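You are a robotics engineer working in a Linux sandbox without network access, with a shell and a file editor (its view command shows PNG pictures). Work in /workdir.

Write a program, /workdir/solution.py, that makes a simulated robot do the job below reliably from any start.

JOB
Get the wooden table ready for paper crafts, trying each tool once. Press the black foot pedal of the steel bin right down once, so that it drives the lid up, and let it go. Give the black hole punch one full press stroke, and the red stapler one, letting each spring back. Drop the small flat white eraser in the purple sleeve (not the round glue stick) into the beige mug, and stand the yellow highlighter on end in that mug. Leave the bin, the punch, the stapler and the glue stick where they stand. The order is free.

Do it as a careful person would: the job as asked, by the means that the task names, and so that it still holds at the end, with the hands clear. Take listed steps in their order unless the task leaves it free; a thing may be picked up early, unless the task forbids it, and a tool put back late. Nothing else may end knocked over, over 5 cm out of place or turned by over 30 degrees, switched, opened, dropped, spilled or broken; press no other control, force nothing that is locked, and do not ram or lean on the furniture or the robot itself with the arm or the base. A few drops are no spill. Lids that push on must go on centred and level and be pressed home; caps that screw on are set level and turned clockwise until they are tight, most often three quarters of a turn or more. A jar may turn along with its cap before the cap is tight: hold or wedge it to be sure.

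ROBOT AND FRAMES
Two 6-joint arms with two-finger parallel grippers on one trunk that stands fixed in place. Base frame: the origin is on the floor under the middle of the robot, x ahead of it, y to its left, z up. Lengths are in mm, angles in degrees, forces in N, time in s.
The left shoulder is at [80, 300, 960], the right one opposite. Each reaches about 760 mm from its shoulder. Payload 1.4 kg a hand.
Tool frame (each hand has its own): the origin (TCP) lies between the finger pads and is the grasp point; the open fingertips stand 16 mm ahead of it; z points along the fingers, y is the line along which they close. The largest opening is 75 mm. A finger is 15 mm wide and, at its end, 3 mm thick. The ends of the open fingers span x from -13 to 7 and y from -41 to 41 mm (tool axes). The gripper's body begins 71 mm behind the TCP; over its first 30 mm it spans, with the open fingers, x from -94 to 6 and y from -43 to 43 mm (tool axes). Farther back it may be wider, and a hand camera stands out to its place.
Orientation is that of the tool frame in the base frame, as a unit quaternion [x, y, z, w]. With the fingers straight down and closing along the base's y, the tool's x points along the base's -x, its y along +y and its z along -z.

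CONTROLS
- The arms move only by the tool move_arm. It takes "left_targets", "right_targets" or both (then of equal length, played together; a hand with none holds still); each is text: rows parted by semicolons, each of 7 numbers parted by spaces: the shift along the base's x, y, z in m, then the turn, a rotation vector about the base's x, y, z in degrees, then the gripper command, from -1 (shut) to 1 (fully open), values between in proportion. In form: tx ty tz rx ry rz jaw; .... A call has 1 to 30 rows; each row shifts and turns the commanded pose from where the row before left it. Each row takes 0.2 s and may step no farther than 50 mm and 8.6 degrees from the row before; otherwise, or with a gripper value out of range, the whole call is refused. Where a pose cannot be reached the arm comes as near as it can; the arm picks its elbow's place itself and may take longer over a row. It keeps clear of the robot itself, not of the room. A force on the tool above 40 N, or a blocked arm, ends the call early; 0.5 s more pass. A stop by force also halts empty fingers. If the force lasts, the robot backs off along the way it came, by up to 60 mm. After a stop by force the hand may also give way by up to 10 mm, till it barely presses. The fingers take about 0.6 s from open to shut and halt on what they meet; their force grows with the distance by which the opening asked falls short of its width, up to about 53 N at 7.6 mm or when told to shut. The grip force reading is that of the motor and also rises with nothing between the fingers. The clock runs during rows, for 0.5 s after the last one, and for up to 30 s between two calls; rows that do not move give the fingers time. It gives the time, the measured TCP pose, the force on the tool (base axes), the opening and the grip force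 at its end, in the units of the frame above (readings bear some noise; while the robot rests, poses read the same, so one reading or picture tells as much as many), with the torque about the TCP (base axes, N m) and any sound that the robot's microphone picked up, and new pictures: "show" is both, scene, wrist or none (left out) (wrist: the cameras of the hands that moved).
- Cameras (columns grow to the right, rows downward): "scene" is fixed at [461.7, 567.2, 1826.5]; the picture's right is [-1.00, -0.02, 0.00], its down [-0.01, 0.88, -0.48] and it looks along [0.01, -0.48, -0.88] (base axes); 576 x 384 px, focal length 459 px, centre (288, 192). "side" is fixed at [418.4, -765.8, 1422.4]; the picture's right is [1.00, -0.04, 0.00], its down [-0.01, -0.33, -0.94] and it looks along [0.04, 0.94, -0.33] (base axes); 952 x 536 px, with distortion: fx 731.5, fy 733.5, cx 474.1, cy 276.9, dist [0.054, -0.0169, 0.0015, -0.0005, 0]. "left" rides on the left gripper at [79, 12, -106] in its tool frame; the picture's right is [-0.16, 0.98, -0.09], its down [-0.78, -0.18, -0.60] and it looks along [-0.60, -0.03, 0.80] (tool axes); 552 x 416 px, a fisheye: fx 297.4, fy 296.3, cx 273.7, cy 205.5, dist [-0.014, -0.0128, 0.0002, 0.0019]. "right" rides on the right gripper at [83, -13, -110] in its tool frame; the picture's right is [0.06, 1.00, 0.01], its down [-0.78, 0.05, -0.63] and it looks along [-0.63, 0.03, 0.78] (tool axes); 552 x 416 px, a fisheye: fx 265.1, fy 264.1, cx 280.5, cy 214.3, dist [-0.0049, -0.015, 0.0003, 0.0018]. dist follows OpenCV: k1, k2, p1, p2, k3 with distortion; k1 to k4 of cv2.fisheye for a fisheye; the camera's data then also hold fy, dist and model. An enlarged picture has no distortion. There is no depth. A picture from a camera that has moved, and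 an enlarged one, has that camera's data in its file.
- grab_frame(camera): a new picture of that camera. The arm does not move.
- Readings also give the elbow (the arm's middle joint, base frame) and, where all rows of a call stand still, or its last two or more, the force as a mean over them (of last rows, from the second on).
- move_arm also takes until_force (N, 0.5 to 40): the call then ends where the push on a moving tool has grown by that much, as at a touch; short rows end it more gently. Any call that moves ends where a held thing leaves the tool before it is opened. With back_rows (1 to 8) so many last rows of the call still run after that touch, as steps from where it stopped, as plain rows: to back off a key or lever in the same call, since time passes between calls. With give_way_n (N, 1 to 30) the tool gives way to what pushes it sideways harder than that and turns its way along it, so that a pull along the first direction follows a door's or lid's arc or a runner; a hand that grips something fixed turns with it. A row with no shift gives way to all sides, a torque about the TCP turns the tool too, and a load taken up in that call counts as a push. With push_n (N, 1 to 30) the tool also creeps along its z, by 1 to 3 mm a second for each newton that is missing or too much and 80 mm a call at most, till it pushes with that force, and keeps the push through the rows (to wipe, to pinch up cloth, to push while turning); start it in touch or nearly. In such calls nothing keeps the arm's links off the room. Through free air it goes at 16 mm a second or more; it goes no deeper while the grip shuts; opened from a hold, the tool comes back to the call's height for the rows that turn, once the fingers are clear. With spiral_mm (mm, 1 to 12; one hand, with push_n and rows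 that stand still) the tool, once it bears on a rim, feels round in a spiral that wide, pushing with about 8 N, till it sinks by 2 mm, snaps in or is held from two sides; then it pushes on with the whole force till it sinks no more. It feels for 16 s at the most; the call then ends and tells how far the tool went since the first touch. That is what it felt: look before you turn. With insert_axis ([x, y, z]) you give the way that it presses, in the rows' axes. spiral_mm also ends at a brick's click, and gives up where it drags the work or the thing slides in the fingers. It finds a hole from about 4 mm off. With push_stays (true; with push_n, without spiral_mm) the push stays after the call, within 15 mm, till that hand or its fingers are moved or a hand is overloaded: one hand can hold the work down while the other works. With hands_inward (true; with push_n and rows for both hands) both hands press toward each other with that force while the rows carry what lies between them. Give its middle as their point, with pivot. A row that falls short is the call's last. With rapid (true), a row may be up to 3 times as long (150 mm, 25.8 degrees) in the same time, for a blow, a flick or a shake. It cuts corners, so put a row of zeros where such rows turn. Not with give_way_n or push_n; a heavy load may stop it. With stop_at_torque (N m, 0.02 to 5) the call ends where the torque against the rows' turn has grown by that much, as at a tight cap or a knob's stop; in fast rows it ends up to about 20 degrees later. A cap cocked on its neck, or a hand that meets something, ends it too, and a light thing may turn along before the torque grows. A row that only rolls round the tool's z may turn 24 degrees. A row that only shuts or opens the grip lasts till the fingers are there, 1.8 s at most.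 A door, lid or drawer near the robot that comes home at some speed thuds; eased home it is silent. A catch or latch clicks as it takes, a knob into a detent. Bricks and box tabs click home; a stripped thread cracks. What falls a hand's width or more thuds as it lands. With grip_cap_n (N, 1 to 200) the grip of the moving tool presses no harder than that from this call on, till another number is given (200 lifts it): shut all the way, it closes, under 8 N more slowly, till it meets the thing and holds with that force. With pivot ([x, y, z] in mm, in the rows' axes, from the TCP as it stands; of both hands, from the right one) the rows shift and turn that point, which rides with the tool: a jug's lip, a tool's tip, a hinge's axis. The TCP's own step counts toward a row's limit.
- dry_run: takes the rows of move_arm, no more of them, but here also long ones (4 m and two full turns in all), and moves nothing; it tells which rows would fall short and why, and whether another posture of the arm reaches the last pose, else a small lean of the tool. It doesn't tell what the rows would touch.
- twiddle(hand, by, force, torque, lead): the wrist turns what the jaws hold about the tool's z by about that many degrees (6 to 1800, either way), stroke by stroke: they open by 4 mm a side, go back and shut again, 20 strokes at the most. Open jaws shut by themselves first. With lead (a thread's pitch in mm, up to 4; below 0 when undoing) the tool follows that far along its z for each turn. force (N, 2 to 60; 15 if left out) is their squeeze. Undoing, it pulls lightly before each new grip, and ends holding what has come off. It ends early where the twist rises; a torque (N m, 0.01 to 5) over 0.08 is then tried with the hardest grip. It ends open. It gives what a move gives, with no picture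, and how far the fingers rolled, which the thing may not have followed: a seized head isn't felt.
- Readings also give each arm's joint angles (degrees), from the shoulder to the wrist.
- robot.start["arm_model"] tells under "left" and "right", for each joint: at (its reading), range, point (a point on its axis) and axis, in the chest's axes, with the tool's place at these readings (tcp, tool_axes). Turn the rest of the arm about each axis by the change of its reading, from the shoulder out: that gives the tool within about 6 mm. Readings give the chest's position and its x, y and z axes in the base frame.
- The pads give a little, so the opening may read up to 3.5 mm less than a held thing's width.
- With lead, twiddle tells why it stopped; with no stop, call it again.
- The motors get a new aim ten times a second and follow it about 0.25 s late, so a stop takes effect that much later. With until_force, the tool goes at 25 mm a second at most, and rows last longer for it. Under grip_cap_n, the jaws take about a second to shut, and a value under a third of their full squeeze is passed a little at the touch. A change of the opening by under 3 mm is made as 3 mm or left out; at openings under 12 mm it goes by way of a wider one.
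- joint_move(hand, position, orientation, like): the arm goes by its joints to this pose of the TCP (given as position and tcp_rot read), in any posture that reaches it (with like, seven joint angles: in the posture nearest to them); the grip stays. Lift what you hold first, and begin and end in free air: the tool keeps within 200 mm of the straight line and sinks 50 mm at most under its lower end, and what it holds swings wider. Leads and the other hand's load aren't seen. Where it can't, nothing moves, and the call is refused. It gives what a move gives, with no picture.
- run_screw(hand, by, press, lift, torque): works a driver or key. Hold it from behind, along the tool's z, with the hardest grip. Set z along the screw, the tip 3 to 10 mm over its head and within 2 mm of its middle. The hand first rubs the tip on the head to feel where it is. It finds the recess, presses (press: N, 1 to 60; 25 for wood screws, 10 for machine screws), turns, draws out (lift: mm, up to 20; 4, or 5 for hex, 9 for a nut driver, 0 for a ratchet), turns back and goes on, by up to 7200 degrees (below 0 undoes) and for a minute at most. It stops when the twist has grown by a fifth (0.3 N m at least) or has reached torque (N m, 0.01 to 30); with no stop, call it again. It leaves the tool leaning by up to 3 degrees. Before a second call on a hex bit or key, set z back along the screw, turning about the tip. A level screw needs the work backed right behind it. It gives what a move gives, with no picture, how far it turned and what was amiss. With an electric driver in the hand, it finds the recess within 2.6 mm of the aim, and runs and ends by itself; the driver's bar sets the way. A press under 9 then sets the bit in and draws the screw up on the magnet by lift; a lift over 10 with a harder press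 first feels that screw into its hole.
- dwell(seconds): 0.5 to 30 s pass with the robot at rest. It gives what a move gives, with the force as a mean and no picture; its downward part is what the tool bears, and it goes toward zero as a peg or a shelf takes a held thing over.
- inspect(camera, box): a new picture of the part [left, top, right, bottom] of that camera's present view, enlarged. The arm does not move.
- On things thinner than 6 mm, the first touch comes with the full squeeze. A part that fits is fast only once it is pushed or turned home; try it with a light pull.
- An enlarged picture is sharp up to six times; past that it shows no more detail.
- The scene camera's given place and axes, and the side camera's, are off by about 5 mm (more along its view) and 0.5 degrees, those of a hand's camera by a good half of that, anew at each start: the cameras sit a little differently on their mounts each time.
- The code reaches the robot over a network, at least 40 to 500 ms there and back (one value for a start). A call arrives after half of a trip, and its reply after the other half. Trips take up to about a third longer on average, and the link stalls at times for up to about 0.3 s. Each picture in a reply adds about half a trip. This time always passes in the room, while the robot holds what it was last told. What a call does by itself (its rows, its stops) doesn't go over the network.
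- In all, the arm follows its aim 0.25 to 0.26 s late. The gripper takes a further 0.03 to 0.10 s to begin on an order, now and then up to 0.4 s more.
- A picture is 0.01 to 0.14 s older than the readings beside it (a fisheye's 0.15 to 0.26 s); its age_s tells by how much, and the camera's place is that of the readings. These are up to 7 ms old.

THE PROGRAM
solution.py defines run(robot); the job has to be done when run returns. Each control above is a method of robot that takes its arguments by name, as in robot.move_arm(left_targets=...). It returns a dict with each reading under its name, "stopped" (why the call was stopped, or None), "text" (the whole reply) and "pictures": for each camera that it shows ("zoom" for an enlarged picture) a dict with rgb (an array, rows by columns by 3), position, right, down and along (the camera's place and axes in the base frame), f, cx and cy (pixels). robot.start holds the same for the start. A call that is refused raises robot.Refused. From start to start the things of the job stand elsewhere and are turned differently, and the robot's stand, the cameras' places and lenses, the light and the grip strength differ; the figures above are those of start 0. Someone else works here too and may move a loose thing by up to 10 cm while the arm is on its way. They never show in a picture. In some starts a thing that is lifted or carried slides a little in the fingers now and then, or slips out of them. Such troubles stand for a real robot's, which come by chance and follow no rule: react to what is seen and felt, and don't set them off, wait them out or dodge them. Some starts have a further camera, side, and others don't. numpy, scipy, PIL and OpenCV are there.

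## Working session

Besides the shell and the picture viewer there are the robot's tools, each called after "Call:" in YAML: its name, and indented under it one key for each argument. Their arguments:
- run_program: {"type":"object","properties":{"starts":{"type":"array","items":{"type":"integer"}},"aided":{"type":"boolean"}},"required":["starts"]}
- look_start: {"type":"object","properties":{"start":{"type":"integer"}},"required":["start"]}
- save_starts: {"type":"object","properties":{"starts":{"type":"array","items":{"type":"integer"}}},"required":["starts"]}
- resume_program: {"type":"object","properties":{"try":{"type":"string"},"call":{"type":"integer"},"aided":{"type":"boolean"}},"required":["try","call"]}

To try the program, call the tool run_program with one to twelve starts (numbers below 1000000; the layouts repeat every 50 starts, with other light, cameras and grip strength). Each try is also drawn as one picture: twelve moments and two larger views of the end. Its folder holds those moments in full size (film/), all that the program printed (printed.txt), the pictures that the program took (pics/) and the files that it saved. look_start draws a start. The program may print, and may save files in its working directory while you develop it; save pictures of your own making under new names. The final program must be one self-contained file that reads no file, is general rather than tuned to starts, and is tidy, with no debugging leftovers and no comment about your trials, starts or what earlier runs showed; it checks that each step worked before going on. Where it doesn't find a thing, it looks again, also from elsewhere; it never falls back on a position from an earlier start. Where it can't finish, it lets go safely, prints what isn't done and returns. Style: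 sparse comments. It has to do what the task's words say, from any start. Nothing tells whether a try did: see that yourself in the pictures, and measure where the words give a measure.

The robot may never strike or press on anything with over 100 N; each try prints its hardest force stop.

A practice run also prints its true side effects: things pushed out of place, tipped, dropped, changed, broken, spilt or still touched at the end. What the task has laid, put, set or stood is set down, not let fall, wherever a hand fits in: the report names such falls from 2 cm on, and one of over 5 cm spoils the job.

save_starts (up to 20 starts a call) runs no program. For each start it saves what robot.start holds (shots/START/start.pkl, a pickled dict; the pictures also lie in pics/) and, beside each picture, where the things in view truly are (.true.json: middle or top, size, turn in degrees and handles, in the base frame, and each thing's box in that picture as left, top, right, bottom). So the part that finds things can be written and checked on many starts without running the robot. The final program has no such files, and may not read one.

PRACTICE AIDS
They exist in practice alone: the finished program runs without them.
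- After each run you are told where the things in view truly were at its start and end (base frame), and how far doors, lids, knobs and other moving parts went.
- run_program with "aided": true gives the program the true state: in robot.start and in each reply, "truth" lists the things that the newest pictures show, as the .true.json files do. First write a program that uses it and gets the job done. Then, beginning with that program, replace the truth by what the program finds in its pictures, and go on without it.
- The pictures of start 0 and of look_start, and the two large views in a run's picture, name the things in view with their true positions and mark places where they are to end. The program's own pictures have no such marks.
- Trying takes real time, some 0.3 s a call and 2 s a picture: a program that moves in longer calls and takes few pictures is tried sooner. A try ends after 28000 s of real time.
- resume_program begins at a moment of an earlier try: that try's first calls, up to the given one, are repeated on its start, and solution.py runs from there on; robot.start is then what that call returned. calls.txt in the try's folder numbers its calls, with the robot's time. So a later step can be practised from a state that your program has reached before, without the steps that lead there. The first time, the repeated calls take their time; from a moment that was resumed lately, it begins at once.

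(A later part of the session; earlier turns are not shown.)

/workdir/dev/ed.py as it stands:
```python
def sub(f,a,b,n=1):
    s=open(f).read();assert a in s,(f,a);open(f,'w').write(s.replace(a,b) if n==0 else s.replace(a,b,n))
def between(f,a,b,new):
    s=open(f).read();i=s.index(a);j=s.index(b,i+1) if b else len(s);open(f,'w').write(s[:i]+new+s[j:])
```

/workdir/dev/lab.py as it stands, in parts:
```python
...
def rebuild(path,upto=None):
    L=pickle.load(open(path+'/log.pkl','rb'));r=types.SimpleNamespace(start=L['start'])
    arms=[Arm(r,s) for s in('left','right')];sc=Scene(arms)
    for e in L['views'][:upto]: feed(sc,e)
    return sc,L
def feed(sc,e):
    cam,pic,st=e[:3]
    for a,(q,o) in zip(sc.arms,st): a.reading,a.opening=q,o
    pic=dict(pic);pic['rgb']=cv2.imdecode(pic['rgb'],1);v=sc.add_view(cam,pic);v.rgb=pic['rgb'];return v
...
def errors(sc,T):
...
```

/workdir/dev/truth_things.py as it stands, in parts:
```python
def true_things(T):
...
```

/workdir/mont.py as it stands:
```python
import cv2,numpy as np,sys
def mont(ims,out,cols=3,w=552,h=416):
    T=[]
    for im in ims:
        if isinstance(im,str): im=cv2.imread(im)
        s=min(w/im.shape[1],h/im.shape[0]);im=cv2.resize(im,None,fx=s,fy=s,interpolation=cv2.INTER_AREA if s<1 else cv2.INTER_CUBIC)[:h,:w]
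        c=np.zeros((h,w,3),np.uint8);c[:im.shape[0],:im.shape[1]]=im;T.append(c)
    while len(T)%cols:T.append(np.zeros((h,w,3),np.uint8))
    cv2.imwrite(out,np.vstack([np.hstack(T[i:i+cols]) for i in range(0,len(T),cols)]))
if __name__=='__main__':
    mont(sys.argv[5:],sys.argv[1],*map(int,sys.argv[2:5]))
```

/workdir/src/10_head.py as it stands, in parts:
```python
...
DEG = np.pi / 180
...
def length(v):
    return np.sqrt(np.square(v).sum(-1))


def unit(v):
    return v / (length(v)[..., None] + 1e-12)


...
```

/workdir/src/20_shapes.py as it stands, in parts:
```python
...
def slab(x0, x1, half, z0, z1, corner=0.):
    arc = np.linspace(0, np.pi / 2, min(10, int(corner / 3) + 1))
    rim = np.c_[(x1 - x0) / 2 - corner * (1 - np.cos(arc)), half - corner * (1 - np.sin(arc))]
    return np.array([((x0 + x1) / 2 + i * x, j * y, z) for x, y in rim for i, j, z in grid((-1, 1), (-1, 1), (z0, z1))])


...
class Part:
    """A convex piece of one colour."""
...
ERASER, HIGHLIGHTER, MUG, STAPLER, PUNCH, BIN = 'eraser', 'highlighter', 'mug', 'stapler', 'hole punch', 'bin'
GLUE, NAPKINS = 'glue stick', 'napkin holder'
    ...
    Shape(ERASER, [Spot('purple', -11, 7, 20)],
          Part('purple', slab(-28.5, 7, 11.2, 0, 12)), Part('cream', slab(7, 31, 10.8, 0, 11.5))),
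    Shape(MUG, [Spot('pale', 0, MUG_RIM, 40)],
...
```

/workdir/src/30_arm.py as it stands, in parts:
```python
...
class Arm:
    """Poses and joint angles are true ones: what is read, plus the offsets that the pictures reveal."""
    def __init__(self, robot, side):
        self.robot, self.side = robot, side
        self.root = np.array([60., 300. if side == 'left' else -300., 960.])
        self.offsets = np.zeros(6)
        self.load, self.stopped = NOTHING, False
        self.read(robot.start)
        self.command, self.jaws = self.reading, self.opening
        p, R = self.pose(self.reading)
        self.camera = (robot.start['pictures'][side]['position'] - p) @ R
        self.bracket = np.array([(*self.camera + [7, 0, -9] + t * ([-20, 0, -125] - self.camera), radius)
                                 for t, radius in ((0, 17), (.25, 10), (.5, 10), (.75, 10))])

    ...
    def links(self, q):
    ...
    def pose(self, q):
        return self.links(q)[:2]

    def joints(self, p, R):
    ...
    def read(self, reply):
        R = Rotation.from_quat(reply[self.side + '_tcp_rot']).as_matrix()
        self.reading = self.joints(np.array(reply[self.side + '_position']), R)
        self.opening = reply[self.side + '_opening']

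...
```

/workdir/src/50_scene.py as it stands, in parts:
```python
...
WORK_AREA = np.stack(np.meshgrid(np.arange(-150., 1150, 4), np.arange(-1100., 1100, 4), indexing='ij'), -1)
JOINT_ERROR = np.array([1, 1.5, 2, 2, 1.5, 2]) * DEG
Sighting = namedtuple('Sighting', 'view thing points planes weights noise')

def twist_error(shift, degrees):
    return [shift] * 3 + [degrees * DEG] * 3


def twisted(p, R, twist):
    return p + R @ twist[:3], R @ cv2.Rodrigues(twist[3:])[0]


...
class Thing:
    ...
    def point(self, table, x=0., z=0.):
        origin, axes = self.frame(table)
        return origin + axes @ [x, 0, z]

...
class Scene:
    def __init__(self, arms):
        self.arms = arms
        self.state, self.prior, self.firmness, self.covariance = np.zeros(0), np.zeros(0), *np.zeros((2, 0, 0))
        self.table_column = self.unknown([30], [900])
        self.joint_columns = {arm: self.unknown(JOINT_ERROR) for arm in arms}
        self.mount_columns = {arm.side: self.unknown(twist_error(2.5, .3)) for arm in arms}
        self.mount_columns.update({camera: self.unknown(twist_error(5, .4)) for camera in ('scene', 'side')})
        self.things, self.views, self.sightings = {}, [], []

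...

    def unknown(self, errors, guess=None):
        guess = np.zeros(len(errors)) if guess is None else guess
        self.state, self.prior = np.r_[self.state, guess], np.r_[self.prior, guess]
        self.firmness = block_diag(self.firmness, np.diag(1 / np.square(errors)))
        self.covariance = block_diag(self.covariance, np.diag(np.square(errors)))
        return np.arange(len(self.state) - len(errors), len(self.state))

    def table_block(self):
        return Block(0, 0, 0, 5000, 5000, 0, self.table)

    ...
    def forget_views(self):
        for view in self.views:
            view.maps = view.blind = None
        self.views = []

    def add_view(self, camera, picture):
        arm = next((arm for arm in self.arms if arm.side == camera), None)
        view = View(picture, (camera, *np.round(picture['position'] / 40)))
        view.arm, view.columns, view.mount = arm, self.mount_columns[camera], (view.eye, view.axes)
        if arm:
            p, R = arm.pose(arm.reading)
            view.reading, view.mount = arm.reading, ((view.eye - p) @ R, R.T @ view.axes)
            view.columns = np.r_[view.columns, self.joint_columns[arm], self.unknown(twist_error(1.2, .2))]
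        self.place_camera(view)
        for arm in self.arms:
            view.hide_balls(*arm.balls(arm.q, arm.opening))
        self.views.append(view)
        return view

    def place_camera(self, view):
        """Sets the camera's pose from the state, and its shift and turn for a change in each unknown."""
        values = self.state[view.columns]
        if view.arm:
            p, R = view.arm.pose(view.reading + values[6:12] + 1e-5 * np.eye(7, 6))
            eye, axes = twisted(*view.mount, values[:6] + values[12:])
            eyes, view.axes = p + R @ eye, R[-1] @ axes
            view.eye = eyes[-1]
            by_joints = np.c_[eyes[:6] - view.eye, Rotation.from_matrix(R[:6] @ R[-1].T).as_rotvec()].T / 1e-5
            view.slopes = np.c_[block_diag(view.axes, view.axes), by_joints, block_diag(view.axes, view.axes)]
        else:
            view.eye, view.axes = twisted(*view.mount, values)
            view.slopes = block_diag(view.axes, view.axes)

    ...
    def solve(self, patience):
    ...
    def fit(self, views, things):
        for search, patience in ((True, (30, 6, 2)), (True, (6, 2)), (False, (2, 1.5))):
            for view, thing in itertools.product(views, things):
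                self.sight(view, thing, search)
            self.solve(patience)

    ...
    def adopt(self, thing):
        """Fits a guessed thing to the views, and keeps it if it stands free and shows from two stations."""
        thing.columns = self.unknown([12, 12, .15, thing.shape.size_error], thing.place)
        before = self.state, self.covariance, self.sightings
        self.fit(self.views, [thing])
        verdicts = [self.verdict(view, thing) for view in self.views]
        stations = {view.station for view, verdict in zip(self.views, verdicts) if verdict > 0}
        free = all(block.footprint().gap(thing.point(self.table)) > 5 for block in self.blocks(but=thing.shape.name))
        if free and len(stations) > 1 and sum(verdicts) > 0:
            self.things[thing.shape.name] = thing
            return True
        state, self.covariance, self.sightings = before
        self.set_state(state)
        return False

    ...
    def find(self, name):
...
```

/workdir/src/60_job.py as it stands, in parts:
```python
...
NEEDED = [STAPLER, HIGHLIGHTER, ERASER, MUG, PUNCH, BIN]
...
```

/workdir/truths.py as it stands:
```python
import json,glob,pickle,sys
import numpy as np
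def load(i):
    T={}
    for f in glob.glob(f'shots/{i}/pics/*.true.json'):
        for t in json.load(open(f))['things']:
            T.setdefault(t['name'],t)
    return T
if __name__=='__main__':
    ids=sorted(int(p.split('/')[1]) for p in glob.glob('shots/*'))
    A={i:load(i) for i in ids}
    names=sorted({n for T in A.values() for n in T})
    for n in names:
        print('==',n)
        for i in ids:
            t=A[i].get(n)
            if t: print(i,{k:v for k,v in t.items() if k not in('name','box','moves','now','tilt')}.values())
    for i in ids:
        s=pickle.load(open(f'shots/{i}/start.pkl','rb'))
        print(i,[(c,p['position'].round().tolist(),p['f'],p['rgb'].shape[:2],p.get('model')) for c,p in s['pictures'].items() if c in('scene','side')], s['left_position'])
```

```bash
cd /workdir && cat dev/regress.py dev/poses.py dev/lab.py dev/logger.py dev/truth_things.py dev/exp_head.py dev/sec.py dev/ed.py dev/ptest.py; ls runs | tail -30
```

```text
exec(open('dev/lab.py').read())
from scipy.optimize import minimize
D=[]
def torque(arm,q):
    def h(q):
        p,R,fa=arm.links(q);return (p+R@[-35,0,-110])[2]*.9+fa[0][2]*.4+fa[1][2]*.8+fa[5][2]*1.3
    return np.array([(h(q+1e-4*e)-h(q))/1e-4 for e in np.eye(6)])*-9.81/1000
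for f in sorted(glob.glob('runs/*/poses.pkl')):
    P=pickle.load(open(f,'rb'));st=pickle.load(open(f'shots/{f.split("start")[1].split("/")[0]}/start.pkl','rb'))
    for s in('left','right'):
        arm=Arm(types.SimpleNamespace(start=st),s);y=[];C=[];B={};I=[]
        for v in P:
            if v['side']!=s or np.trace(v['cov'][:3,:3])>40: continue
            q=v['q'];p,R=arm.pose(q+1e-5*np.eye(7,6));eyes=p+R@v['mount'][0];ax=R[-1]@v['mount'][1]
            J=np.c_[eyes[:6]-eyes[-1],Rotation.from_matrix(R[:6]@R[-1].T).as_rotvec()].T/1e-5
            y.append(np.r_[v['eye']-eyes[-1],Rotation.from_matrix(v['axes']@ax.T).as_rotvec()]);C.append(v['cov']);t=torque(arm,q);Z=np.zeros((3,3));I.append((v['i'],q))
            fa=arm.links(q)[2];lk=np.array([unit(fa[5]-arm.root),unit(fa[1]-fa[5]),R[-1][:,2]]).T
            b=dict(off=J*DEG,mount=np.r_[ax[:,:2],Z[:,:2]],along=np.r_[ax[:,2:],Z[:,2:]],mrot=np.r_[Z,ax]*DEG,root=np.eye(6,3),tilt=np.r_[np.cross(np.eye(3),eyes[-1]-arm.root).T,np.eye(3)][:,:2]*DEG,links=np.r_[lk,Z],
                   sag=(J*t*[1,1,1,8,8,8])*DEG/10,lash=J*np.tanh(t/[1,1,1,.1,.1,.05])*DEG)
            for k in b: B.setdefault(k,[]).append(b[k])
        if y: D.append((f,s,np.concatenate(y),block_diag(*C),{k:np.vstack(b) for k,b in B.items()},I))
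def nll(sig,show=False):
    tot=0
    for f,s,y,C,B,I in D:
        N=C+np.diag(np.tile([sig['p']**2]*3+[(sig['r']*DEG)**2]*3,len(y)//6));K=N+sum(sig[k]**2*B[k]@B[k].T for k in B if k in sig)
        a=np.linalg.solve(K,y);tot+=y@a+np.linalg.slogdet(K)[1]
        if show: print(f[5:16],s[0],len(y)//6,*[f'{k}{sig[k]**2*B[k].T@a}' for k in show])
        if show and '14' in f and s=='left':
            for (i,q),r in zip(I,(N@a).reshape(-1,6)): print('     ',i,(q/DEG).round(),r[:3],r[3:]/DEG)
    return tot/2
base=['p','r','off','mount','along','mrot']
for extra in ([],['root'],['links'],['sag'],['lash'],['root','tilt','links','sag','lash']):
    ks=base+extra;r=minimize(lambda x:nll(dict(zip(ks,np.exp(x)))),np.zeros(len(ks))-.5,method='L-BFGS-B',bounds=[(-4,3)]*len(ks));sig=dict(zip(ks,np.exp(r.x)))
    print(round(r.fun,1),{k:round(float(v),2) for k,v in sig.items()})
nll(sig,['off','root','sag','lash','mount','along'])
exec(open('dev/lab.py').read())
for path in sys.argv[1:]:
    sc,L=rebuild(path,0);V=L['views'];n=max(i for i,v in enumerate(V) if not v[5])+1
    vs=[feed(sc,e) for e in V[:n]]
    for k in NEEDED+[GLUE]: sc.find(k)
    sc.fit(sc.views,sc.things.values())
    W,z=true_things({**L['truth'],**V[n-1][3]});first=dict(sc.things)
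    for k,t in sc.things.items():
        c=t.columns[:2];sc.prior[c]=W[k].place[:2];sc.firmness[c,c]=1/(1.5 if k in(PUNCH,BIN,STAPLER,HIGHLIGHTER) else .6)**2
    sc.prior[0]=z;sc.firmness[0,0]=1/.5**2;sc.solve((30,10,3,2))
    for e in V[n:]:
        if e[4]==0: sc.forget_views()
        for k in list(sc.things):
            if k not in e[5]: del sc.things[k]
        v=feed(sc,e);sc.fit([v],sc.things.values());vs.append(v)
    for v in vs:
        if v.arm: c=v.columns[12:];sc.firmness[c,c]=1/np.square(twist_error(15,3))
    sc.solve((6,3,2,1.5,1.5));out=[]
    for i,v in enumerate(vs):
        if v.arm: out.append(dict(i=i,side=v.arm.side,q=v.reading,mount=v.mount,eye=v.eye,axes=v.axes,cov=v.slopes@sc.covariance[np.ix_(v.columns,v.columns)]@v.slopes.T))
    pickle.dump(out,open(path+'/poses.pkl','wb'));T=L['truth']
    print(path,len(out),{k[:3]:(round(t.place[3],3),*((t.place-W[k].place)[:2]@turn(2,t.place[2])[:2,:2]).round(1).tolist()) for k,t in first.items()},T['hole punch']['size'],T['stapler']['size'],T['mug']['size'],T['trash can']['size'],flush=True)
import os;os.environ['OMP_NUM_THREADS']=os.environ['OPENBLAS_NUM_THREADS']='1'
import sys,glob,pickle,time,types;sys.path[:0]=['.','dev']
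for _f in sorted(glob.glob('src/*.py')): exec(compile(open(_f).read(),_f,'exec'))
cv2.setNumThreads(1)
from mont import mont
from truths import load
np.set_printoptions(precision=1,suppress=True,linewidth=190)
exec(open('dev/truth_things.py').read())
def rebuild(path,upto=None):
    L=pickle.load(open(path+'/log.pkl','rb'));r=types.SimpleNamespace(start=L['start'])
    arms=[Arm(r,s) for s in('left','right')];sc=Scene(arms)
    for e in L['views'][:upto]: feed(sc,e)
    return sc,L
def feed(sc,e):
    cam,pic,st=e[:3]
    for a,(q,o) in zip(sc.arms,st): a.reading,a.opening=q,o
    pic=dict(pic);pic['rgb']=cv2.imdecode(pic['rgb'],1);v=sc.add_view(cam,pic);v.rgb=pic['rgb'];return v
def draw(sc,v,things=None,k=1):
    im=cv2.resize(v.rgb[...,::-1],None,fx=k,fy=k,interpolation=cv2.INTER_CUBIC)
    m=cv2.resize(np.isnan(v.blind).astype(np.uint8),None,fx=k,fy=k)>0;im[m]=im[m]//2+np.uint8([60,0,0])
    for t in things or sc.things.values():
        if not sc.in_view(v,t): continue
        o=v.outline(t.shape,*t.frame(sc.table));c=v.contrast(o,sc.blind_to(v,t),3)[0]
        for u,cc in zip(v.project(o.points),c):
            if np.isfinite(cc): cv2.circle(im,tuple(((u+.5)*k-.5).round().astype(int).tolist()),k-1,(0,255,0) if cc>.5 else (255,0,255),-1)
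    return im
def errors(sc,T):
    W,z=true_things(T);o=[f'z{sc.table-z:+.0f}']
    for n in NEEDED+[GLUE,NAPKINS]:
        t=sc.things.get(n)
        if t is None: o.append(n[:4]+':NONE');continue
        vd=[sc.verdict(v,t) for v in sc.views];s=f'+{vd.count(1)}'+(f'-{vd.count(-1)}' if -1 in vd else '')
        if n in W:
            d=t.place-W[n].place;a=(d[2]/DEG+180)%360-180
            o.append(f'{n[:4]}{s}({d[0]:.0f},{d[1]:.0f},{a:.0f})'+('!!' if length(d[:2])>15 or abs(a)>8 and n!=GLUE else ''))
        else: o.append(n[:4]+s)
    return ' '.join(o)
def replay(path,upto):
    sc,L=rebuild(path,0);V=L['views'];n=max(i for i,v in enumerate(V) if not v[5])+1
    for e in V[:n]: feed(sc,e)
    for k in NEEDED+[GLUE,NAPKINS]: sc.find(k)
    sc.fit(sc.views,sc.things.values())
    for e in V[n:upto]:
        if e[4]==0: sc.forget_views()
        for k in list(sc.things):
            if k not in e[5]: del sc.things[k]
        for k in e[5]:
            if k not in sc.things: sc.find(k)
        v=feed(sc,e);sc.fit([v],sc.things.values())
    return sc,L


import pickle, traceback
LOG = dict(views=[], truth={}, notes=[])
np.set_printoptions(precision=1, suppress=True, linewidth=190)
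def note(*a):
    LOG['notes'].append(f"[{LOG.get('calls', 0)}|{len(LOG['views'])}] " + ' '.join(map(str, a)))
def hook(cls, name, before=None, after=None):
    f = getattr(cls, name)
    def g(*a, **k):
        if before: before(*a, **k)
        r = f(*a, **k)
        if after: after(r, *a, **k)
        return r
    setattr(cls, name, g)
def _view(self, camera, picture):
    pic = dict(picture); pic['rgb'] = cv2.imencode('.png', picture['rgb'])[1]
    LOG['views'].append((camera, pic, [(a.reading.copy(), a.opening) for a in self.arms], dict(LOG['truth']), len(self.views), list(self.things), LOG.get('hold')))
hook(Scene, 'add_view', _view)
def _err(sc, n):
    try:
        W, z = true_things(LOG['truth']); d = sc.things[n].place - W[n].place
        return f'err({d[0]:.0f},{d[1]:.0f},{sc.table - z:.0f},{(d[2] / DEG + 180) % 360 - 180:.0f})'
    except KeyError: return ''
hook(Scene, 'find', None, lambda r, s, n, *a: note('find', n, r and s.things[n].place, _err(s, n)))
hook(Workshop, 'all_in_place', None, lambda r, s, a, n: note('in place', n, r, {k[:3]: s.scene.votes(k) for k in s.scene.things}, _err(s.scene, n)))
def _plan(p, s, n, *a):
    R = np.reshape(p.turns, (-1, 3, 3))[-1]; LOG['plan'] = p; LOG['scene'] = s.scene; LOG['hold'] = p.hold and tuple(p.hold)
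    note('plan', n, p.arm.side, f'cost {p.cost:.0f} tilt {tilt(R):.0f} bank {np.arcsin(R[2, 1]) / DEG:.0f}', p.hold and round(p.hold.angle / DEG), p.direct, p.way(s.scene.table)[-1] / DEG)
hook(Workshop, 'approach', None, _plan)
def _moved(r, a, *x, **k):
    p = LOG.get('plan')
    if not p or p.arm is not a: return
    P, R = a.pose(a.q); d = P - p.goal(LOG['scene'].table)
    if length(d) > 60: return
    n = p.thing.shape.name; T = LOG['truth']; key = {BIN: 'trash can pedal', PUNCH: 'hole punch lever', STAPLER: 'stapler arm'}.get(n)
    R0 = np.reshape(p.turns, (-1, 3, 3))[-1]
    extra = (T.get(key, {}).get('now'), T.get('trash can lid', {}).get('now') if n == BIN else '', f"F={LOG.get('force', 0):.0f}") if key else ()
    note('   at', d @ turn(2, p.thing.place[2]), f'rot {angle_between(R, R0) / DEG:.0f} lag {angle_between(R, a.pose(a.aim)[1]) / DEG:.0f} aimz {a.pose(a.aim)[0][2] - P[2]:.0f} open {a.opening}', LOG['last'].get(a.side + '_ft_force'), *extra, LOG['last'].get('sound', ''))
    LOG['force'] = 0
hook(Arm, 'follow', None, _moved)
hook(Arm, 'rest', None, _moved)
hook(Arm, 'strained', lambda a, q, f: LOG.update(force=-f[2] * (q.ndim == 1)))
hook(Workshop, 'still_there', None, lambda r, s, a, n: r or note('GONE', n))
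def _inhand(r, s, a, h):
    p, R = a.pose(a.q); T = LOG['truth']; e = ''
    if h.name in T and 'mug' in T:
        W, z = true_things(T); e = (T[h.name]['centre'] + np.r_[(s.things[MUG].place - W[MUG].place)[:2], s.table - z] - p) @ R
    note('in hand', h.name, h.middle, round(h.angle / DEG), '->', r.middle, round(r.angle / DEG), 'true', e)
hook(Scene, 'in_hand', None, _inhand)
def _floor(r, s, v, n):
    T = LOG['truth']; e = ''
    if n in T and 'mug' in T: e = np.r_[T[n]['centre'][:2] - true_things(T)[0][MUG].place[:2], T[n]['yaw'] % 360]
    note('on floor', np.r_[r[:2], r[2] / DEG], 'true', e, 'eye', v.eye - s.things[MUG].point(s.table))
hook(Scene, 'on_mug_floor', None, _floor)
hook(Scene, 'shows_in_mug', None, lambda r, s, v, n: note('shows', n, r))
hook(Workshop, 'bear_down', None, lambda r, s, p, t, a, d: note('depths', p.thing.shape.name, np.array(d[2:])))
hook(Workshop, 'lay_down', lambda s: (note('LAY'), LOG.pop('plan', 0)))
hook(Trouble, '__init__', lambda s, *a: note('TROUBLE', *a))

class Spy:
    def __init__(s, r):
        s.r = r; s.start = r.start; s.Refused = r.Refused; s.note(r.start); LOG['start'] = r.start; LOG['calls'] = 0
    def note(s, reply):
        LOG['calls'] = LOG.get('calls', 0) + 1
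        for t in reply.get('truth') or []:
            o = LOG['truth'].get(t['name'])
            if o and 'size' in t and 'centre' in t and length(np.subtract(t['centre'], o['centre'])) > 4: note('      truth', t['name'], o['centre'], '->', t['centre'], t['yaw'], t['tilt'])
            LOG['truth'][t['name']] = t
        LOG['last'] = reply
        return reply
    def __getattr__(s, k):
        return lambda **kw: s.note(getattr(s.r, k)(**kw))

_run = run
def run(robot):
    try: _run(Spy(robot))
    except Exception: traceback.print_exc(limit=-3); note(traceback.format_exc())
    finally:
        LOG.pop('plan', 0); LOG.pop('scene', 0)
        pickle.dump(LOG, open('log.pkl', 'wb')); open('notes.txt', 'w').write('\n'.join(LOG['notes']) + '\n')
def true_things(T):
    S = {s.name: s for s in SHAPES[::-1]}; W = {}
    z = T['stapler arm']['pivot'][2] - 24 if 'stapler' not in T else T['stapler']['foot_top_z'][0]
    for n in (ERASER, HIGHLIGHTER):
        if n in T: W[n] = Thing(S[n], [*T[n]['centre'][:2], T[n]['yaw'] * DEG, 1])
    if 'mug' in T:
        y = T['mug']['yaw'] * DEG; W[MUG] = Thing(S[MUG], [*(T['mug']['centre'] - 18.5 * turn(2, y)[:, 0])[:2], y, 1])
    elif 'cart mug' in T:
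        t = T['cart mug']; W[MUG] = Thing(S[MUG], [*t.get('top', t.get('centre'))[:2], t['yaw'] * DEG, 1])
    for n, k, px, hx in ((STAPLER, 'stapler arm', -59, 40), (PUNCH, 'hole punch lever', -27, 35), (BIN, 'trash can pedal', None, 153)):
        if k in T:
            h = np.array(T[k]['handles'][0]); d = (h - T[k]['pivot'])[:2]; s = length(d) / (hx - px) if px else 1
            a = np.cross(T[k]['axis'], UP)[:2]; d = unit(a * np.sign(a @ d))
            W[n] = Thing(S[n], [*(h[:2] - hx * s * d), np.arctan2(d[1], d[0]), s])
    if GLUE in T:
        t = T[GLUE]; W[GLUE] = Thing([s for s in SHAPES if s.name == GLUE][int(np.ptp(t['foot_top_z']) < 50)], [*t['centre'][:2], t['yaw'] * DEG, 1])
    return W, z
np.set_printoptions(precision=1, suppress=True, linewidth=190)
def setup(robot, side):
    robot.start.setdefault('pictures', {}).update(robot.grab_frame(camera=side)['pictures'])
    return Arm(robot, side)
def zoom(robot, cam, point, radius, name, marks=()):
    whole = View(robot.grab_frame(camera=cam)['pictures'][cam], None)
    size, pixel = np.array([whole.width, whole.height]), whole.project(point)
    half = np.minimum(radius / whole.grain(point) * size / whole.height, size / 2)
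    c = np.clip(pixel, half, size - half)
    pic = robot.inspect(camera=cam, box=np.r_[c - half, c + half].astype(int).tolist())['pictures']['zoom']
    im = pic['rgb'][..., ::-1].copy(); v = View(pic, None)
    for m in marks: cv2.circle(im, tuple(v.project(m).round().astype(int).tolist()), 2, (0, 255, 0), -1)
    cv2.imwrite(name + '.png', im)
import sys,re
key=sys.argv[1]
for p in sys.argv[2:]:
    on=False;print('==',p)
    for l in open(p+'/notes.txt'):
        if '] plan ' in l: on=key in l
        if on and ('] plan' in l or '  at ' in l or 'TROUBLE' in l or 'truth' in l): print(re.sub(r' +',' ',l.rstrip().replace('open 0.0 ',''))[:150])
def sub(f,a,b,n=1):
    s=open(f).read();assert a in s,(f,a);open(f,'w').write(s.replace(a,b) if n==0 else s.replace(a,b,n))
def between(f,a,b,new):
    s=open(f).read();i=s.index(a);j=s.index(b,i+1) if b else len(s);open(f,'w').write(s[:i]+new+s[j:])
exec(open('dev/lab.py').read())
def RR(p): return np.reshape(p.turns,(-1,3,3))[-1]
def desc(p): return f"{p.arm.side[0]}{p.cost:.0f}/t{tilt(RR(p)):.0f}" if np.isfinite(p.cost) else 'NONE'
for i in map(int,sys.argv[1:]):
    r=types.SimpleNamespace(start=pickle.load(open(f'shots/{i}/start.pkl','rb')));arms=[Arm(r,s) for s in('left','right')];sc=Scene(arms)
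    sc.things,sc.state[0]=true_things(load(i));pl=Planner(sc);o=[];t=time.time()
    if MUG not in sc.things: sc.things[MUG]=Thing(SHAPES[3],[251,813,162*DEG,1])
    for th in sc.things.values():
        og,ax=th.frame(0);pl.on_table+=list((og+np.vstack([p.corners for p in th.shape.parts])@ax.T)[:,:2])
    for n in LEVERS: o.append(n[:3]+':'+desc(pl.press(n)))
    for n in SIZES:
      for k in range(3):
        p=pl.pick(n,40+60*k)
        if not np.isfinite(p.cost): o.append(n[:3]+':NONE');break
        s=f"{n[:3]}:{desc(p)} b{np.arcsin(abs(RR(p)[2,1]))/DEG:.0f} l{p.hold.angle/DEG:.0f}>"
        if p.direct:
            d=pl.deliver(p.arm,p.hold)
            o.append(s+desc(d)+(f" h{(d.offsets[-1]+RR(d)@p.hold.middle)[2]:.0f}" if n==ERASER else f" lean{np.arccos(min(1,-RR(d)[2]@p.hold.axis))/DEG:.0f}"));break
        d=pl.lay(p.arm,p.hold);o.append(s+f'lay{length(d.thing.place[:2]-sc.things[n].place[:2]):.0f}');sc.things[n].place=d.thing.place
      del sc.things[n]
    print(i,*o,f'{time.time()-t:.0f}s',sep=' | ',flush=True)
007_start4
008_start0
008_start1
008_start12
008_start14
008_start15
008_start2
008_start3
008_start4
008_start5
008_start6
008_start7
008_start8
009_start0
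009_start14
010_start0
010_start1
010_start14
010_start2
010_start3
010_start4
011_start0
011_start1
011_start14
011_start3
011_start4
011_start5
011_start6
011_start7
012_start14
```

```bash
cd /workdir && ls runs/*/poses.pkl | wc -l && cat > dev/regress2.py <<'E'
exec(open('dev/lab.py').read())
from scipy.optimize import minimize
def torque(arm,q):
    def h(q):
        p,R,fa=arm.links(q);return (p+R@[-35,0,-110])[2]*.9+fa[0][2]*.4+fa[1][2]*.8+fa[5][2]*1.3
    return np.array([(h(q+1e-4*e)-h(q))/1e-4 for e in np.eye(6)])*-9.81/1000
D=[]
for f in sorted(glob.glob('runs/*/poses.pkl')):
    P=pickle.load(open(f,'rb'));st=pickle.load(open(f'shots/{f.split("start")[1].split("/")[0]}/start.pkl','rb'))
    for s in('left','right'):
        arm=Arm(types.SimpleNamespace(start=st),s);y=[];C=[];B={};I=[]
        p,R=arm.pose(arm.reading+1e-5*np.eye(7,6));H=np.r_[(p[:6]-p[-1]).T/1e-5,np.zeros((3,6))];t0=torque(arm,arm.reading)
        for v in P:
            if v['side']!=s or np.trace(v['cov'][:3,:3])>40: continue
            q=v['q'];p,R=arm.pose(q+1e-5*np.eye(7,6));eyes=p+R@v['mount'][0];ax=R[-1]@v['mount'][1]
            J=np.c_[eyes[:6]-eyes[-1],Rotation.from_matrix(R[:6]@R[-1].T).as_rotvec()].T/1e-5
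            y.append(np.r_[v['eye']-eyes[-1],Rotation.from_matrix(v['axes']@ax.T).as_rotvec()]);C.append(v['cov']);t=torque(arm,q);Z=np.zeros((3,3));I.append((v['i'],q))
            fa=arm.links(q)[2];lk=np.array([unit(fa[5]-arm.root),unit(fa[1]-fa[5]),R[-1][:,2]]).T
            b=dict(offa=J[:,:3]*DEG,offw=J[:,3:]*DEG,hoffa=(J-H)[:,:3]*DEG,hoffw=(J-H)[:,3:]*DEG,mount=np.r_[ax[:,:2],Z[:,:2]],along=np.r_[ax[:,2:],Z[:,2:]],mrot=np.r_[Z,ax]*DEG,root=np.eye(6,3),tilt=np.r_[np.cross(np.eye(3),eyes[-1]-arm.root).T,np.eye(3)][:,:2]*DEG,links=np.r_[lk,Z],
                   sag=(J*t*[1,1,1,8,8,8])*DEG/10,lash=J*np.tanh(t/[1,1,1,.1,.1,.05])*DEG,
                   trot=np.r_[np.cross(R[-1].T,eyes[-1]-p[-1]).T,R[-1]]*DEG)
            for k in b: B.setdefault(k,[]).append(b[k])
        if y: D.append((f,s,np.concatenate(y),block_diag(*C),{k:np.vstack(b) for k,b in B.items()},I))
def nll(sig,mean=(),show=False):
    tot=0;A=0;g=0
    for f,s,y,C,B,I in D:
        N=C+np.diag(np.tile([sig['p']**2]*3+[(sig['r']*DEG)**2]*3,len(y)//6));K=N+sum(sig[k]**2*B[k]@B[k].T for k in B if k in sig)
        a=np.linalg.solve(K,y);tot+=y@a+np.linalg.slogdet(K)[1]
        if mean: M=np.hstack([B[k] for k in mean]);A=A+M.T@np.linalg.solve(K,M);g=g+M.T@a
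    if mean:
        m=np.linalg.solve(A+.01*np.eye(len(g)),g);tot-=g@m
        if show: print('    mean',mean,np.round(m,2).tolist())
    return tot/2
base=['p','r','mount','along','mrot']
for extra,mean in ((['offa','offw'],()),(['offa','offw','root'],()),(['hoffa','hoffw'],()),(['hoffa','hoffw','root'],()),(['hoffa','hoffw','root','tilt'],()),(['hoffa','hoffw','root','tilt'],('sag','root')),(['hoffa','hoffw','root'],('sag','root')),(['hoffa','hoffw','root','tilt','sag','lash','links'],('sag','root','lash','links'))):
    ks=base+extra;r=minimize(lambda x:nll(dict(zip(ks,np.exp(x))),mean),np.zeros(len(ks))-.5,method='L-BFGS-B',bounds=[(-4,3)]*len(ks));sig=dict(zip(ks,np.exp(r.x)))
    print(round(r.fun,1),{k:round(float(v),2) for k,v in sig.items()},flush=True);nll(sig,mean,True)
E
time python3 dev/regress2.py
```

```text
9
-1625.1 {'p': 2.1, 'r': 0.13, 'mount': 2.43, 'along': 3.38, 'mrot': 0.23, 'offa': 1.18, 'offw': 2.01}
-1882.2 {'p': 1.03, 'r': 0.14, 'mount': 2.34, 'along': 3.89, 'mrot': 0.23, 'offa': 0.25, 'offw': 1.82, 'root': 4.84}
-1872.5 {'p': 1.26, 'r': 0.12, 'mount': 2.09, 'along': 4.07, 'mrot': 0.26, 'hoffa': 0.58, 'hoffw': 1.98}
-1928.7 {'p': 1.03, 'r': 0.14, 'mount': 2.27, 'along': 4.27, 'mrot': 0.23, 'hoffa': 0.25, 'hoffw': 1.84, 'root': 1.73}
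-1948.7 {'p': 1.0, 'r': 0.11, 'mount': 2.31, 'along': 4.17, 'mrot': 0.22, 'hoffa': 0.29, 'hoffw': 1.84, 'root': 1.91, 'tilt': 0.27}
-2039.7 {'p': 0.97, 'r': 0.06, 'mount': 2.26, 'along': 4.31, 'mrot': 0.2, 'hoffa': 0.27, 'hoffw': 1.85, 'root': 0.9, 'tilt': 0.51}
    mean ('sag', 'root') [0.0, 0.41, 0.2, 0.29, 0.32, 0.48, 0.47, 0.14, -2.55]
-1980.3 {'p': 0.97, 'r': 0.12, 'mount': 2.35, 'along': 4.41, 'mrot': 0.21, 'hoffa': 0.31, 'hoffw': 1.87, 'root': 1.04}
    mean ('sag', 'root') [0.0, 0.28, -0.03, 0.21, -0.44, -1.22, -0.26, 0.16, -0.79]
-2065.3 {'p': 0.96, 'r': 0.04, 'mount': 1.97, 'along': 4.08, 'mrot': 0.21, 'hoffa': 0.26, 'hoffw': 1.83, 'root': 0.84, 'tilt': 0.45, 'sag': 0.11, 'lash': 0.02, 'links': 0.02}
    mean ('sag', 'root', 'lash', 'links') [0.0, 0.38, 0.99, 0.13, -0.58, -6.74, 3.38, 0.0, -3.72, 0.0, -0.08, -0.65, 0.65, 0.19, 0.34, 0.05, -1.51, -2.9]
real	0m4.410s
user	0m4.198s
sys	0m0.085s
```

```bash
cd /workdir && cp -r src /tmp/src_old && python3 - <<'E'
exec(open('/workdir/dev/ed.py').read())
f='src/30_arm.py'
sub(f,"""        self.root = np.array([60., 300. if side == 'left' else -300., 960.])
""","""        self.root = self.nominal_root = np.array([60., 300. if side == 'left' else -300., 960.])
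""")
sub(f,"""self.joints(np.array(reply[self.side + '_position']), R)""","""self.joints(reply[self.side + '_position'] + (self.root - self.nominal_root), R)""")
f='src/50_scene.py'
sub(f,"JOINT_ERROR = np.array([1, 1.5, 2, 2, 1.5, 2]) * DEG","JOINT_ERROR = np.array([.4, .5, .5, 2.2, 2, 2]) * DEG")
between(f,"def twist_error","def twisted",'''def mount_error(shift, degrees):
    return np.diag([shift, shift, 1.8 * shift] + [degrees * DEG] * 3)


def arm_error(arm):
    """The errors of the joints and the root, which nearly cancel at the TCP in the resting posture."""
    p = arm.pose(arm.reading + np.eye(7, 6) * JOINT_ERROR)[0]
    return np.block([[np.diag(JOINT_ERROR), np.zeros((6, 3))], [(p[6] - p[:6]).T, 2.5 * np.eye(3)]])


''')
sub(f,"""self.unknown([30], [900])
        self.joint_columns = {arm: self.unknown(JOINT_ERROR) for arm in arms}
        self.mount_columns = {arm.side: self.unknown(twist_error(2.5, .3)) for arm in arms}
        self.mount_columns.update({camera: self.unknown(twist_error(5, .4)) for camera in ('scene', 'side')})""",
"""self.unknown(np.diag([30]), 900)
        self.arm_columns = {arm: self.unknown(arm_error(arm)) for arm in arms}
        self.mount_columns = {arm.side: self.unknown(mount_error(2.2, .25)) for arm in arms}
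        self.mount_columns.update({camera: self.unknown(mount_error(4, .4)) for camera in ('scene', 'side')})""")
between(f,"    def unknown(","    def table_block",'''    def unknown(self, errors, guess=0.):
        guess, covariance = guess + np.zeros(len(errors)), errors @ errors.T
        self.state, self.prior = np.r_[self.state, guess], np.r_[self.prior, guess]
        self.firmness = block_diag(self.firmness, np.linalg.inv(covariance))
        self.covariance = block_diag(self.covariance, covariance)
        return np.arange(len(self.state) - len(errors), len(self.state))

''')
sub(f,"""((view.eye - p) @ R, R.T @ view.axes)
            view.columns = np.r_[view.columns, self.joint_columns[arm], self.unknown(twist_error(1.2, .2))]""",
"""((view.eye + arm.root - arm.nominal_root - p) @ R, R.T @ view.axes)
            view.columns = np.r_[view.columns, self.unknown(mount_error(1, .15)), self.arm_columns[arm]]""")
between(f,"            p, R = view.arm.pose(view.reading + values","        else:",'''            p, R = view.arm.pose(view.reading + values[12:18] + 1e-5 * np.eye(7, 6))
            eye, axes = twisted(*view.mount, values[:6] + values[6:12])
            eyes, view.axes = p + R @ eye + values[18:] + view.arm.nominal_root - view.arm.root, R[-1] @ axes
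            view.eye = eyes[-1]
            by_mount = block_diag(view.axes, view.axes)
            by_joints = np.c_[eyes[:6] - view.eye, Rotation.from_matrix(R[:6] @ R[-1].T).as_rotvec()].T / 1e-5
            view.slopes = np.c_[by_mount, by_mount, by_joints, np.eye(6, 3)]
''')
sub(f,"""        for arm in self.arms:
            arm.offsets = state[self.joint_columns[arm]]""","""        for arm, columns in self.arm_columns.items():
            arm.offsets, arm.root = state[columns[:6]], arm.nominal_root + state[columns[6:]]""")
sub(f,"self.unknown([12, 12, .15, thing.shape.size_error], thing.place)","self.unknown(np.diag([12, 12, .15, thing.shape.size_error]), thing.place)")
f='src/20_shapes.py'
sub(f,"Part('purple', slab(-28.5, 7, 11.2, 0, 12)), Part('cream', slab(7, 31, 10.8, 0, 11.5))","Part('purple', slab(-28, 7, 11, 0, 11.8)), Part('cream', slab(7, 30.5, 10.6, 0, 11.3))")
E
cat > dev/caltest.py <<'E'
import sys
SRC=sys.argv[1]
exec(open('dev/lab.py').read().replace("'src/*.py'","SRC+'/*.py'"))
# error of (thing - hand camera) against the truth-pinned camera poses, in the thing's frame
for path in sys.argv[2:]:
    P={v['i']:v for v in pickle.load(open(path+'/poses.pkl','rb'))}
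    sc,L=rebuild(path,0);V=L['views'];n=max(i for i,v in enumerate(V) if not v[5])+1
    for e in V[:n]: feed(sc,e)
    for k in NEEDED+[GLUE]: sc.find(k)
    sc.fit(sc.views,sc.things.values());o=[]
    print(path,errors(sc,{**L['truth'],**V[n-1][3]}))
    for i,e in list(enumerate(V))[n:]:
        if e[4]==0: sc.forget_views()
        for k in list(sc.things):
            if k not in e[5]: del sc.things[k]
        v=feed(sc,e);sc.fit([v],sc.things.values())
        if i in P and np.trace(P[i]['cov'][:3,:3])<40:
            W,z=true_things({**L['truth'],**e[3]});p=v.arm.pose(v.arm.q)[0]
            k=min((k for k in sc.things if k in W),key=lambda k:length(sc.things[k].point(sc.table,150*(k==BIN))-p))
            d=np.r_[(sc.things[k].place-W[k].place)[:2],sc.table-z]-(v.eye-P[i]['eye'])
            o.append(f'{k[:3]}{d.round().astype(int)}')
    print('    ',*o,flush=True)
E
R=$(ls runs/*/poses.pkl | sed 's/.poses.pkl//'); (python3 dev/caltest.py src $R > /tmp/new.txt 2>&1 &) ; python3 dev/caltest.py /tmp/src_old $R > /tmp/old.txt 2>&1; sleep 5; cat /tmp/old.txt | grep runs; cat /tmp/new.txt
```

```text
runs/010_start2 z+1 stap+7(-1,-1,0) high+5(-0,0,0) eras+6(-2,-1,-0) mug+7(-1,-1,2) hole+5(-2,-1,0) bin+6(-2,-2,0) glue+4(-0,-0,-34) napk:NONE
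runs/011_start0 z-3 stap+5(-3,4,0) high+5(-5,5,1) eras+6(-4,4,2) mug+5(-4,5,0) hole+5(-4,5,1) bin+4(-0,5,1) glue+4(-3,7,-137) napk:NONE
runs/011_start1 z+3 stap+5(-2,-3,1) high+5(-1,-3,0) eras+3(-2,-3,1) mug+5(-3,-4,1) hole+6(-4,-3,-0) bin+5(-2,-3,0) glue+5(-5,-3,-91) napk:NONE
runs/011_start14 z+1 stap+5(2,-0,0) high+7(4,0,-0) eras+7(2,1,-1) mug+6(3,-1,-1) hole+6(1,-1,-0) bin+4(0,-2,-0) glue+6(3,-1,-98) napk:NONE
runs/011_start3 z+3 stap+6(0,0,0) high+6(-1,-1,1) eras+5(-0,-1,0) mug+5(-1,-1,1) hole+5(-1,-1,-0) bin+3(-1,1,-0) glue+5(-2,-1,-90) napk:NONE
runs/011_start4 z+1 stap+5(2,0,0) high+3(2,1,-0) eras+4(1,1,0) mug+6(2,1,0) hole+2(1,1,-0) bin+3(3,2,0) glue+7(2,2,-60) napk:NONE
runs/011_start5 z-2 stap+5(8,3,-0) high+6(7,2,-0) eras+6(8,3,1) mug+6(7,2,1) hole+5(6,3,0) bin+4(7,2,0) glue+4(7,3,28) napk:NONE
runs/011_start6 z-2 stap+5(-0,2,1) high+6(-1,2,-0) eras+7(-0,2,-0) mug+7(-0,2,-1) hole+4(-1,2,1) bin+5(1,2,-1) glue+5(0,4,-90) napk:NONE
runs/011_start7 z-0 stap+5(4,-4,0) high+5(3,-3,-0) eras+6(4,-5,0) mug+6(3,-4,0) hole+3-1(2,-4,-0) bin+3(2,-6,-1) glue+4(3,-3,-90) napk:NONE
runs/010_start2 z+0 stap+7(2,-1,0) high+5(4,1,0) eras+6(2,-0,-1) mug+7(3,-1,2) hole+5(2,-1,-0) bin+6(1,-2,-0) glue+4(3,-1,-35) napk:NONE
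     bin[-2 -5 -1] hol[-1  0 -1] sta[ 0  0 -1] era[0 0 0] mug[ 0 -1 -1] mug[-2 -1 -2] hig[ 0  0 -1] mug[ 0 -1  0] mug[-3 -1 -1]
runs/011_start0 z-2 stap+5(2,1,-0) high+5(1,2,0) eras+6(2,1,1) mug+5(2,2,0) hole+5(1,1,0) bin+4(4,1,1) glue+4(3,3,-5) napk:NONE
     bin[0 0 0] bin[1 0 1] hol[-2  0  0] hol[-2  0  0] sta[-1  1  0] sta[-1  1  0] era[ 0  0 -1] era[0 0 0] mug[0 0 1] mug[0 0 1] mug[0 0 1] mug[0 3 0] hig[-2  1 -1] mug[ 0  1 -1] mug[-5  1  1] mug[3 0 3] mug[1 0 1] mug[1 0 0] mug[ 0  1 -1]
runs/011_start1 z+2 stap+5(-1,-1,0) high+5(0,-2,0) eras+3(-1,-2,1) mug+5(-2,-3,1) hole+6(-3,-2,-0) bin+5(-1,-2,-0) glue+5(-3,-3,-91) napk:NONE
     hol[-2  0  2] hol[-2 -1  2] sta[-1  0  1] sta[0 0 1] era[ 0 -1  0] era[ 0 -1  0] mug[-1 -1  0] mug[-1 -1  0] mug[-1  0  0] hig[-1  0  0] hig[-2 -1 -1] mug[0 0 0] mug[-1 -1  0]
runs/011_start14 z+0 stap+5(-1,-1,0) high+7(1,0,-0) eras+7(-1,1,-0) mug+6(1,-1,-1) hole+6(-1,-1,-0) bin+4(-1,-1,0) glue+6(1,0,16) napk:NONE
     bin[-1  1  0] bin[0 1 0] hol[2 1 1] hol[ 0 -1  3] hol[-1  0  5] hol[0 0 2] sta[-1  1  1] sta[-1  1  1] era[-1  0  2] era[-1  0  1] mug[ 0 -1  2] mug[0 0 1] mug[ 1 -1  1] hig[1 0 2] hig[0 0 3] mug[-1 -1  3] mug[-1 -4  0] mug[-1 -2  2]
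runs/011_start3 z+2 stap+6(-0,-3,-0) high+6(-0,-4,0) eras+5(-1,-4,0) mug+5(-0,-4,1) hole+6(-1,-5,-0) bin+3(-2,-4,-1) glue+5(-2,-5,-90) napk:NONE
     hol[ 0 -1  1] hol[-1 -1  1] sta[0 2 0] sta[0 2 0] era[-1  3 -2] era[-1  0 -1] mug[0 1 0] mug[0 1 0] mug[0 1 0] mug[-1  2 -1] hig[-1  0 -1] hig[0 0 0] mug[-1  0  2] mug[4 1 1]
runs/011_start4 z+1 stap+5(1,-1,0) high+3(2,-1,-0) eras+5(1,-1,0) mug+6(2,-1,0) hole+2(0,-1,-0) bin+3(2,-1,-0) glue+7(1,-1,-100) napk:NONE
     bin[1 2 1] bin[2 1 1] hol[-2  0  0] hol[-1  0  0] sta[0 2 1] sta[-1  1  1] era[-1  0  0] era[-1  0  0] mug[0 0 0] mug[0 0 0] mug[0 0 1] mug[1 0 0] mug[0 0 1] hig[-3  0  0] hig[-2  1  3] sta[-1  5 -1] mug[ 1 -2  1] mug[0 2 0]
runs/011_start5 z-0 stap+5(0,1,-0) high+6(-0,0,-0) eras+6(1,1,1) mug+6(-1,-0,1) hole+5(-2,1,1) bin+4(-1,2,0) glue+4(-1,2,-75) napk:NONE
     bin[0 0 1] bin[1 0 0] hol[-1  1  1] hol[-1  1  0] sta[0 1 0] sta[1 2 1] era[ 1  2 -2] era[ 2  2 -1] mug[ 0  1 -1] mug[ 0  0 -1] mug[ 0  0 -1] mug[ 0  0 -1] mug[ 0  0 -1] mug[ 3  2 -2] mug[ 0  0 -1]
runs/011_start6 z-1 stap+5(-0,1,0) high+6(-0,2,-0) eras+7(0,2,-1) mug+7(0,1,-1) hole+4(-1,1,1) bin+5(0,2,-1) glue+5(0,2,-90) napk:NONE
     hol[-1 -1  0] hol[-2  0  0] sta[-1  0  0] sta[0 0 1] era[ 0  0 -1] era[0 0 0] mug[ 0 -1  0] mug[ 0 -1 -1] mug[-1  1 -1] hig[-1 -1  0] hig[-1  0  0] mug[-1 -1 -2] mug[ 0 -1 -1] mug[0 1 0] mug[ 0 -1  0] mug[1 0 0] mug[ 4 -6 -5] mug[-1  1 -2]
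runs/011_start7 z-0 stap+5(-0,-2,-0) high+5(2,-2,-1) eras+6(2,-3,-1) mug+6(1,-3,-0) hole+3-1(-2,-3,-1) bin+3(-3,-6,-1) glue+4(0,-4,-90) napk:NONE
     hol[0 0 2] hol[0 0 1] sta[0 0 1] sta[0 0 1] era[ 1 -1  0] era[ 0 -1 -1] mug[-1  0  0] mug[-1  0  1] mug[-1  0  0] mug[2 3 3] mug[-1  0  1] mug[-1  0  1] mug[-1  0  0] mug[-1  0  1] mug[-1  0  0]
```

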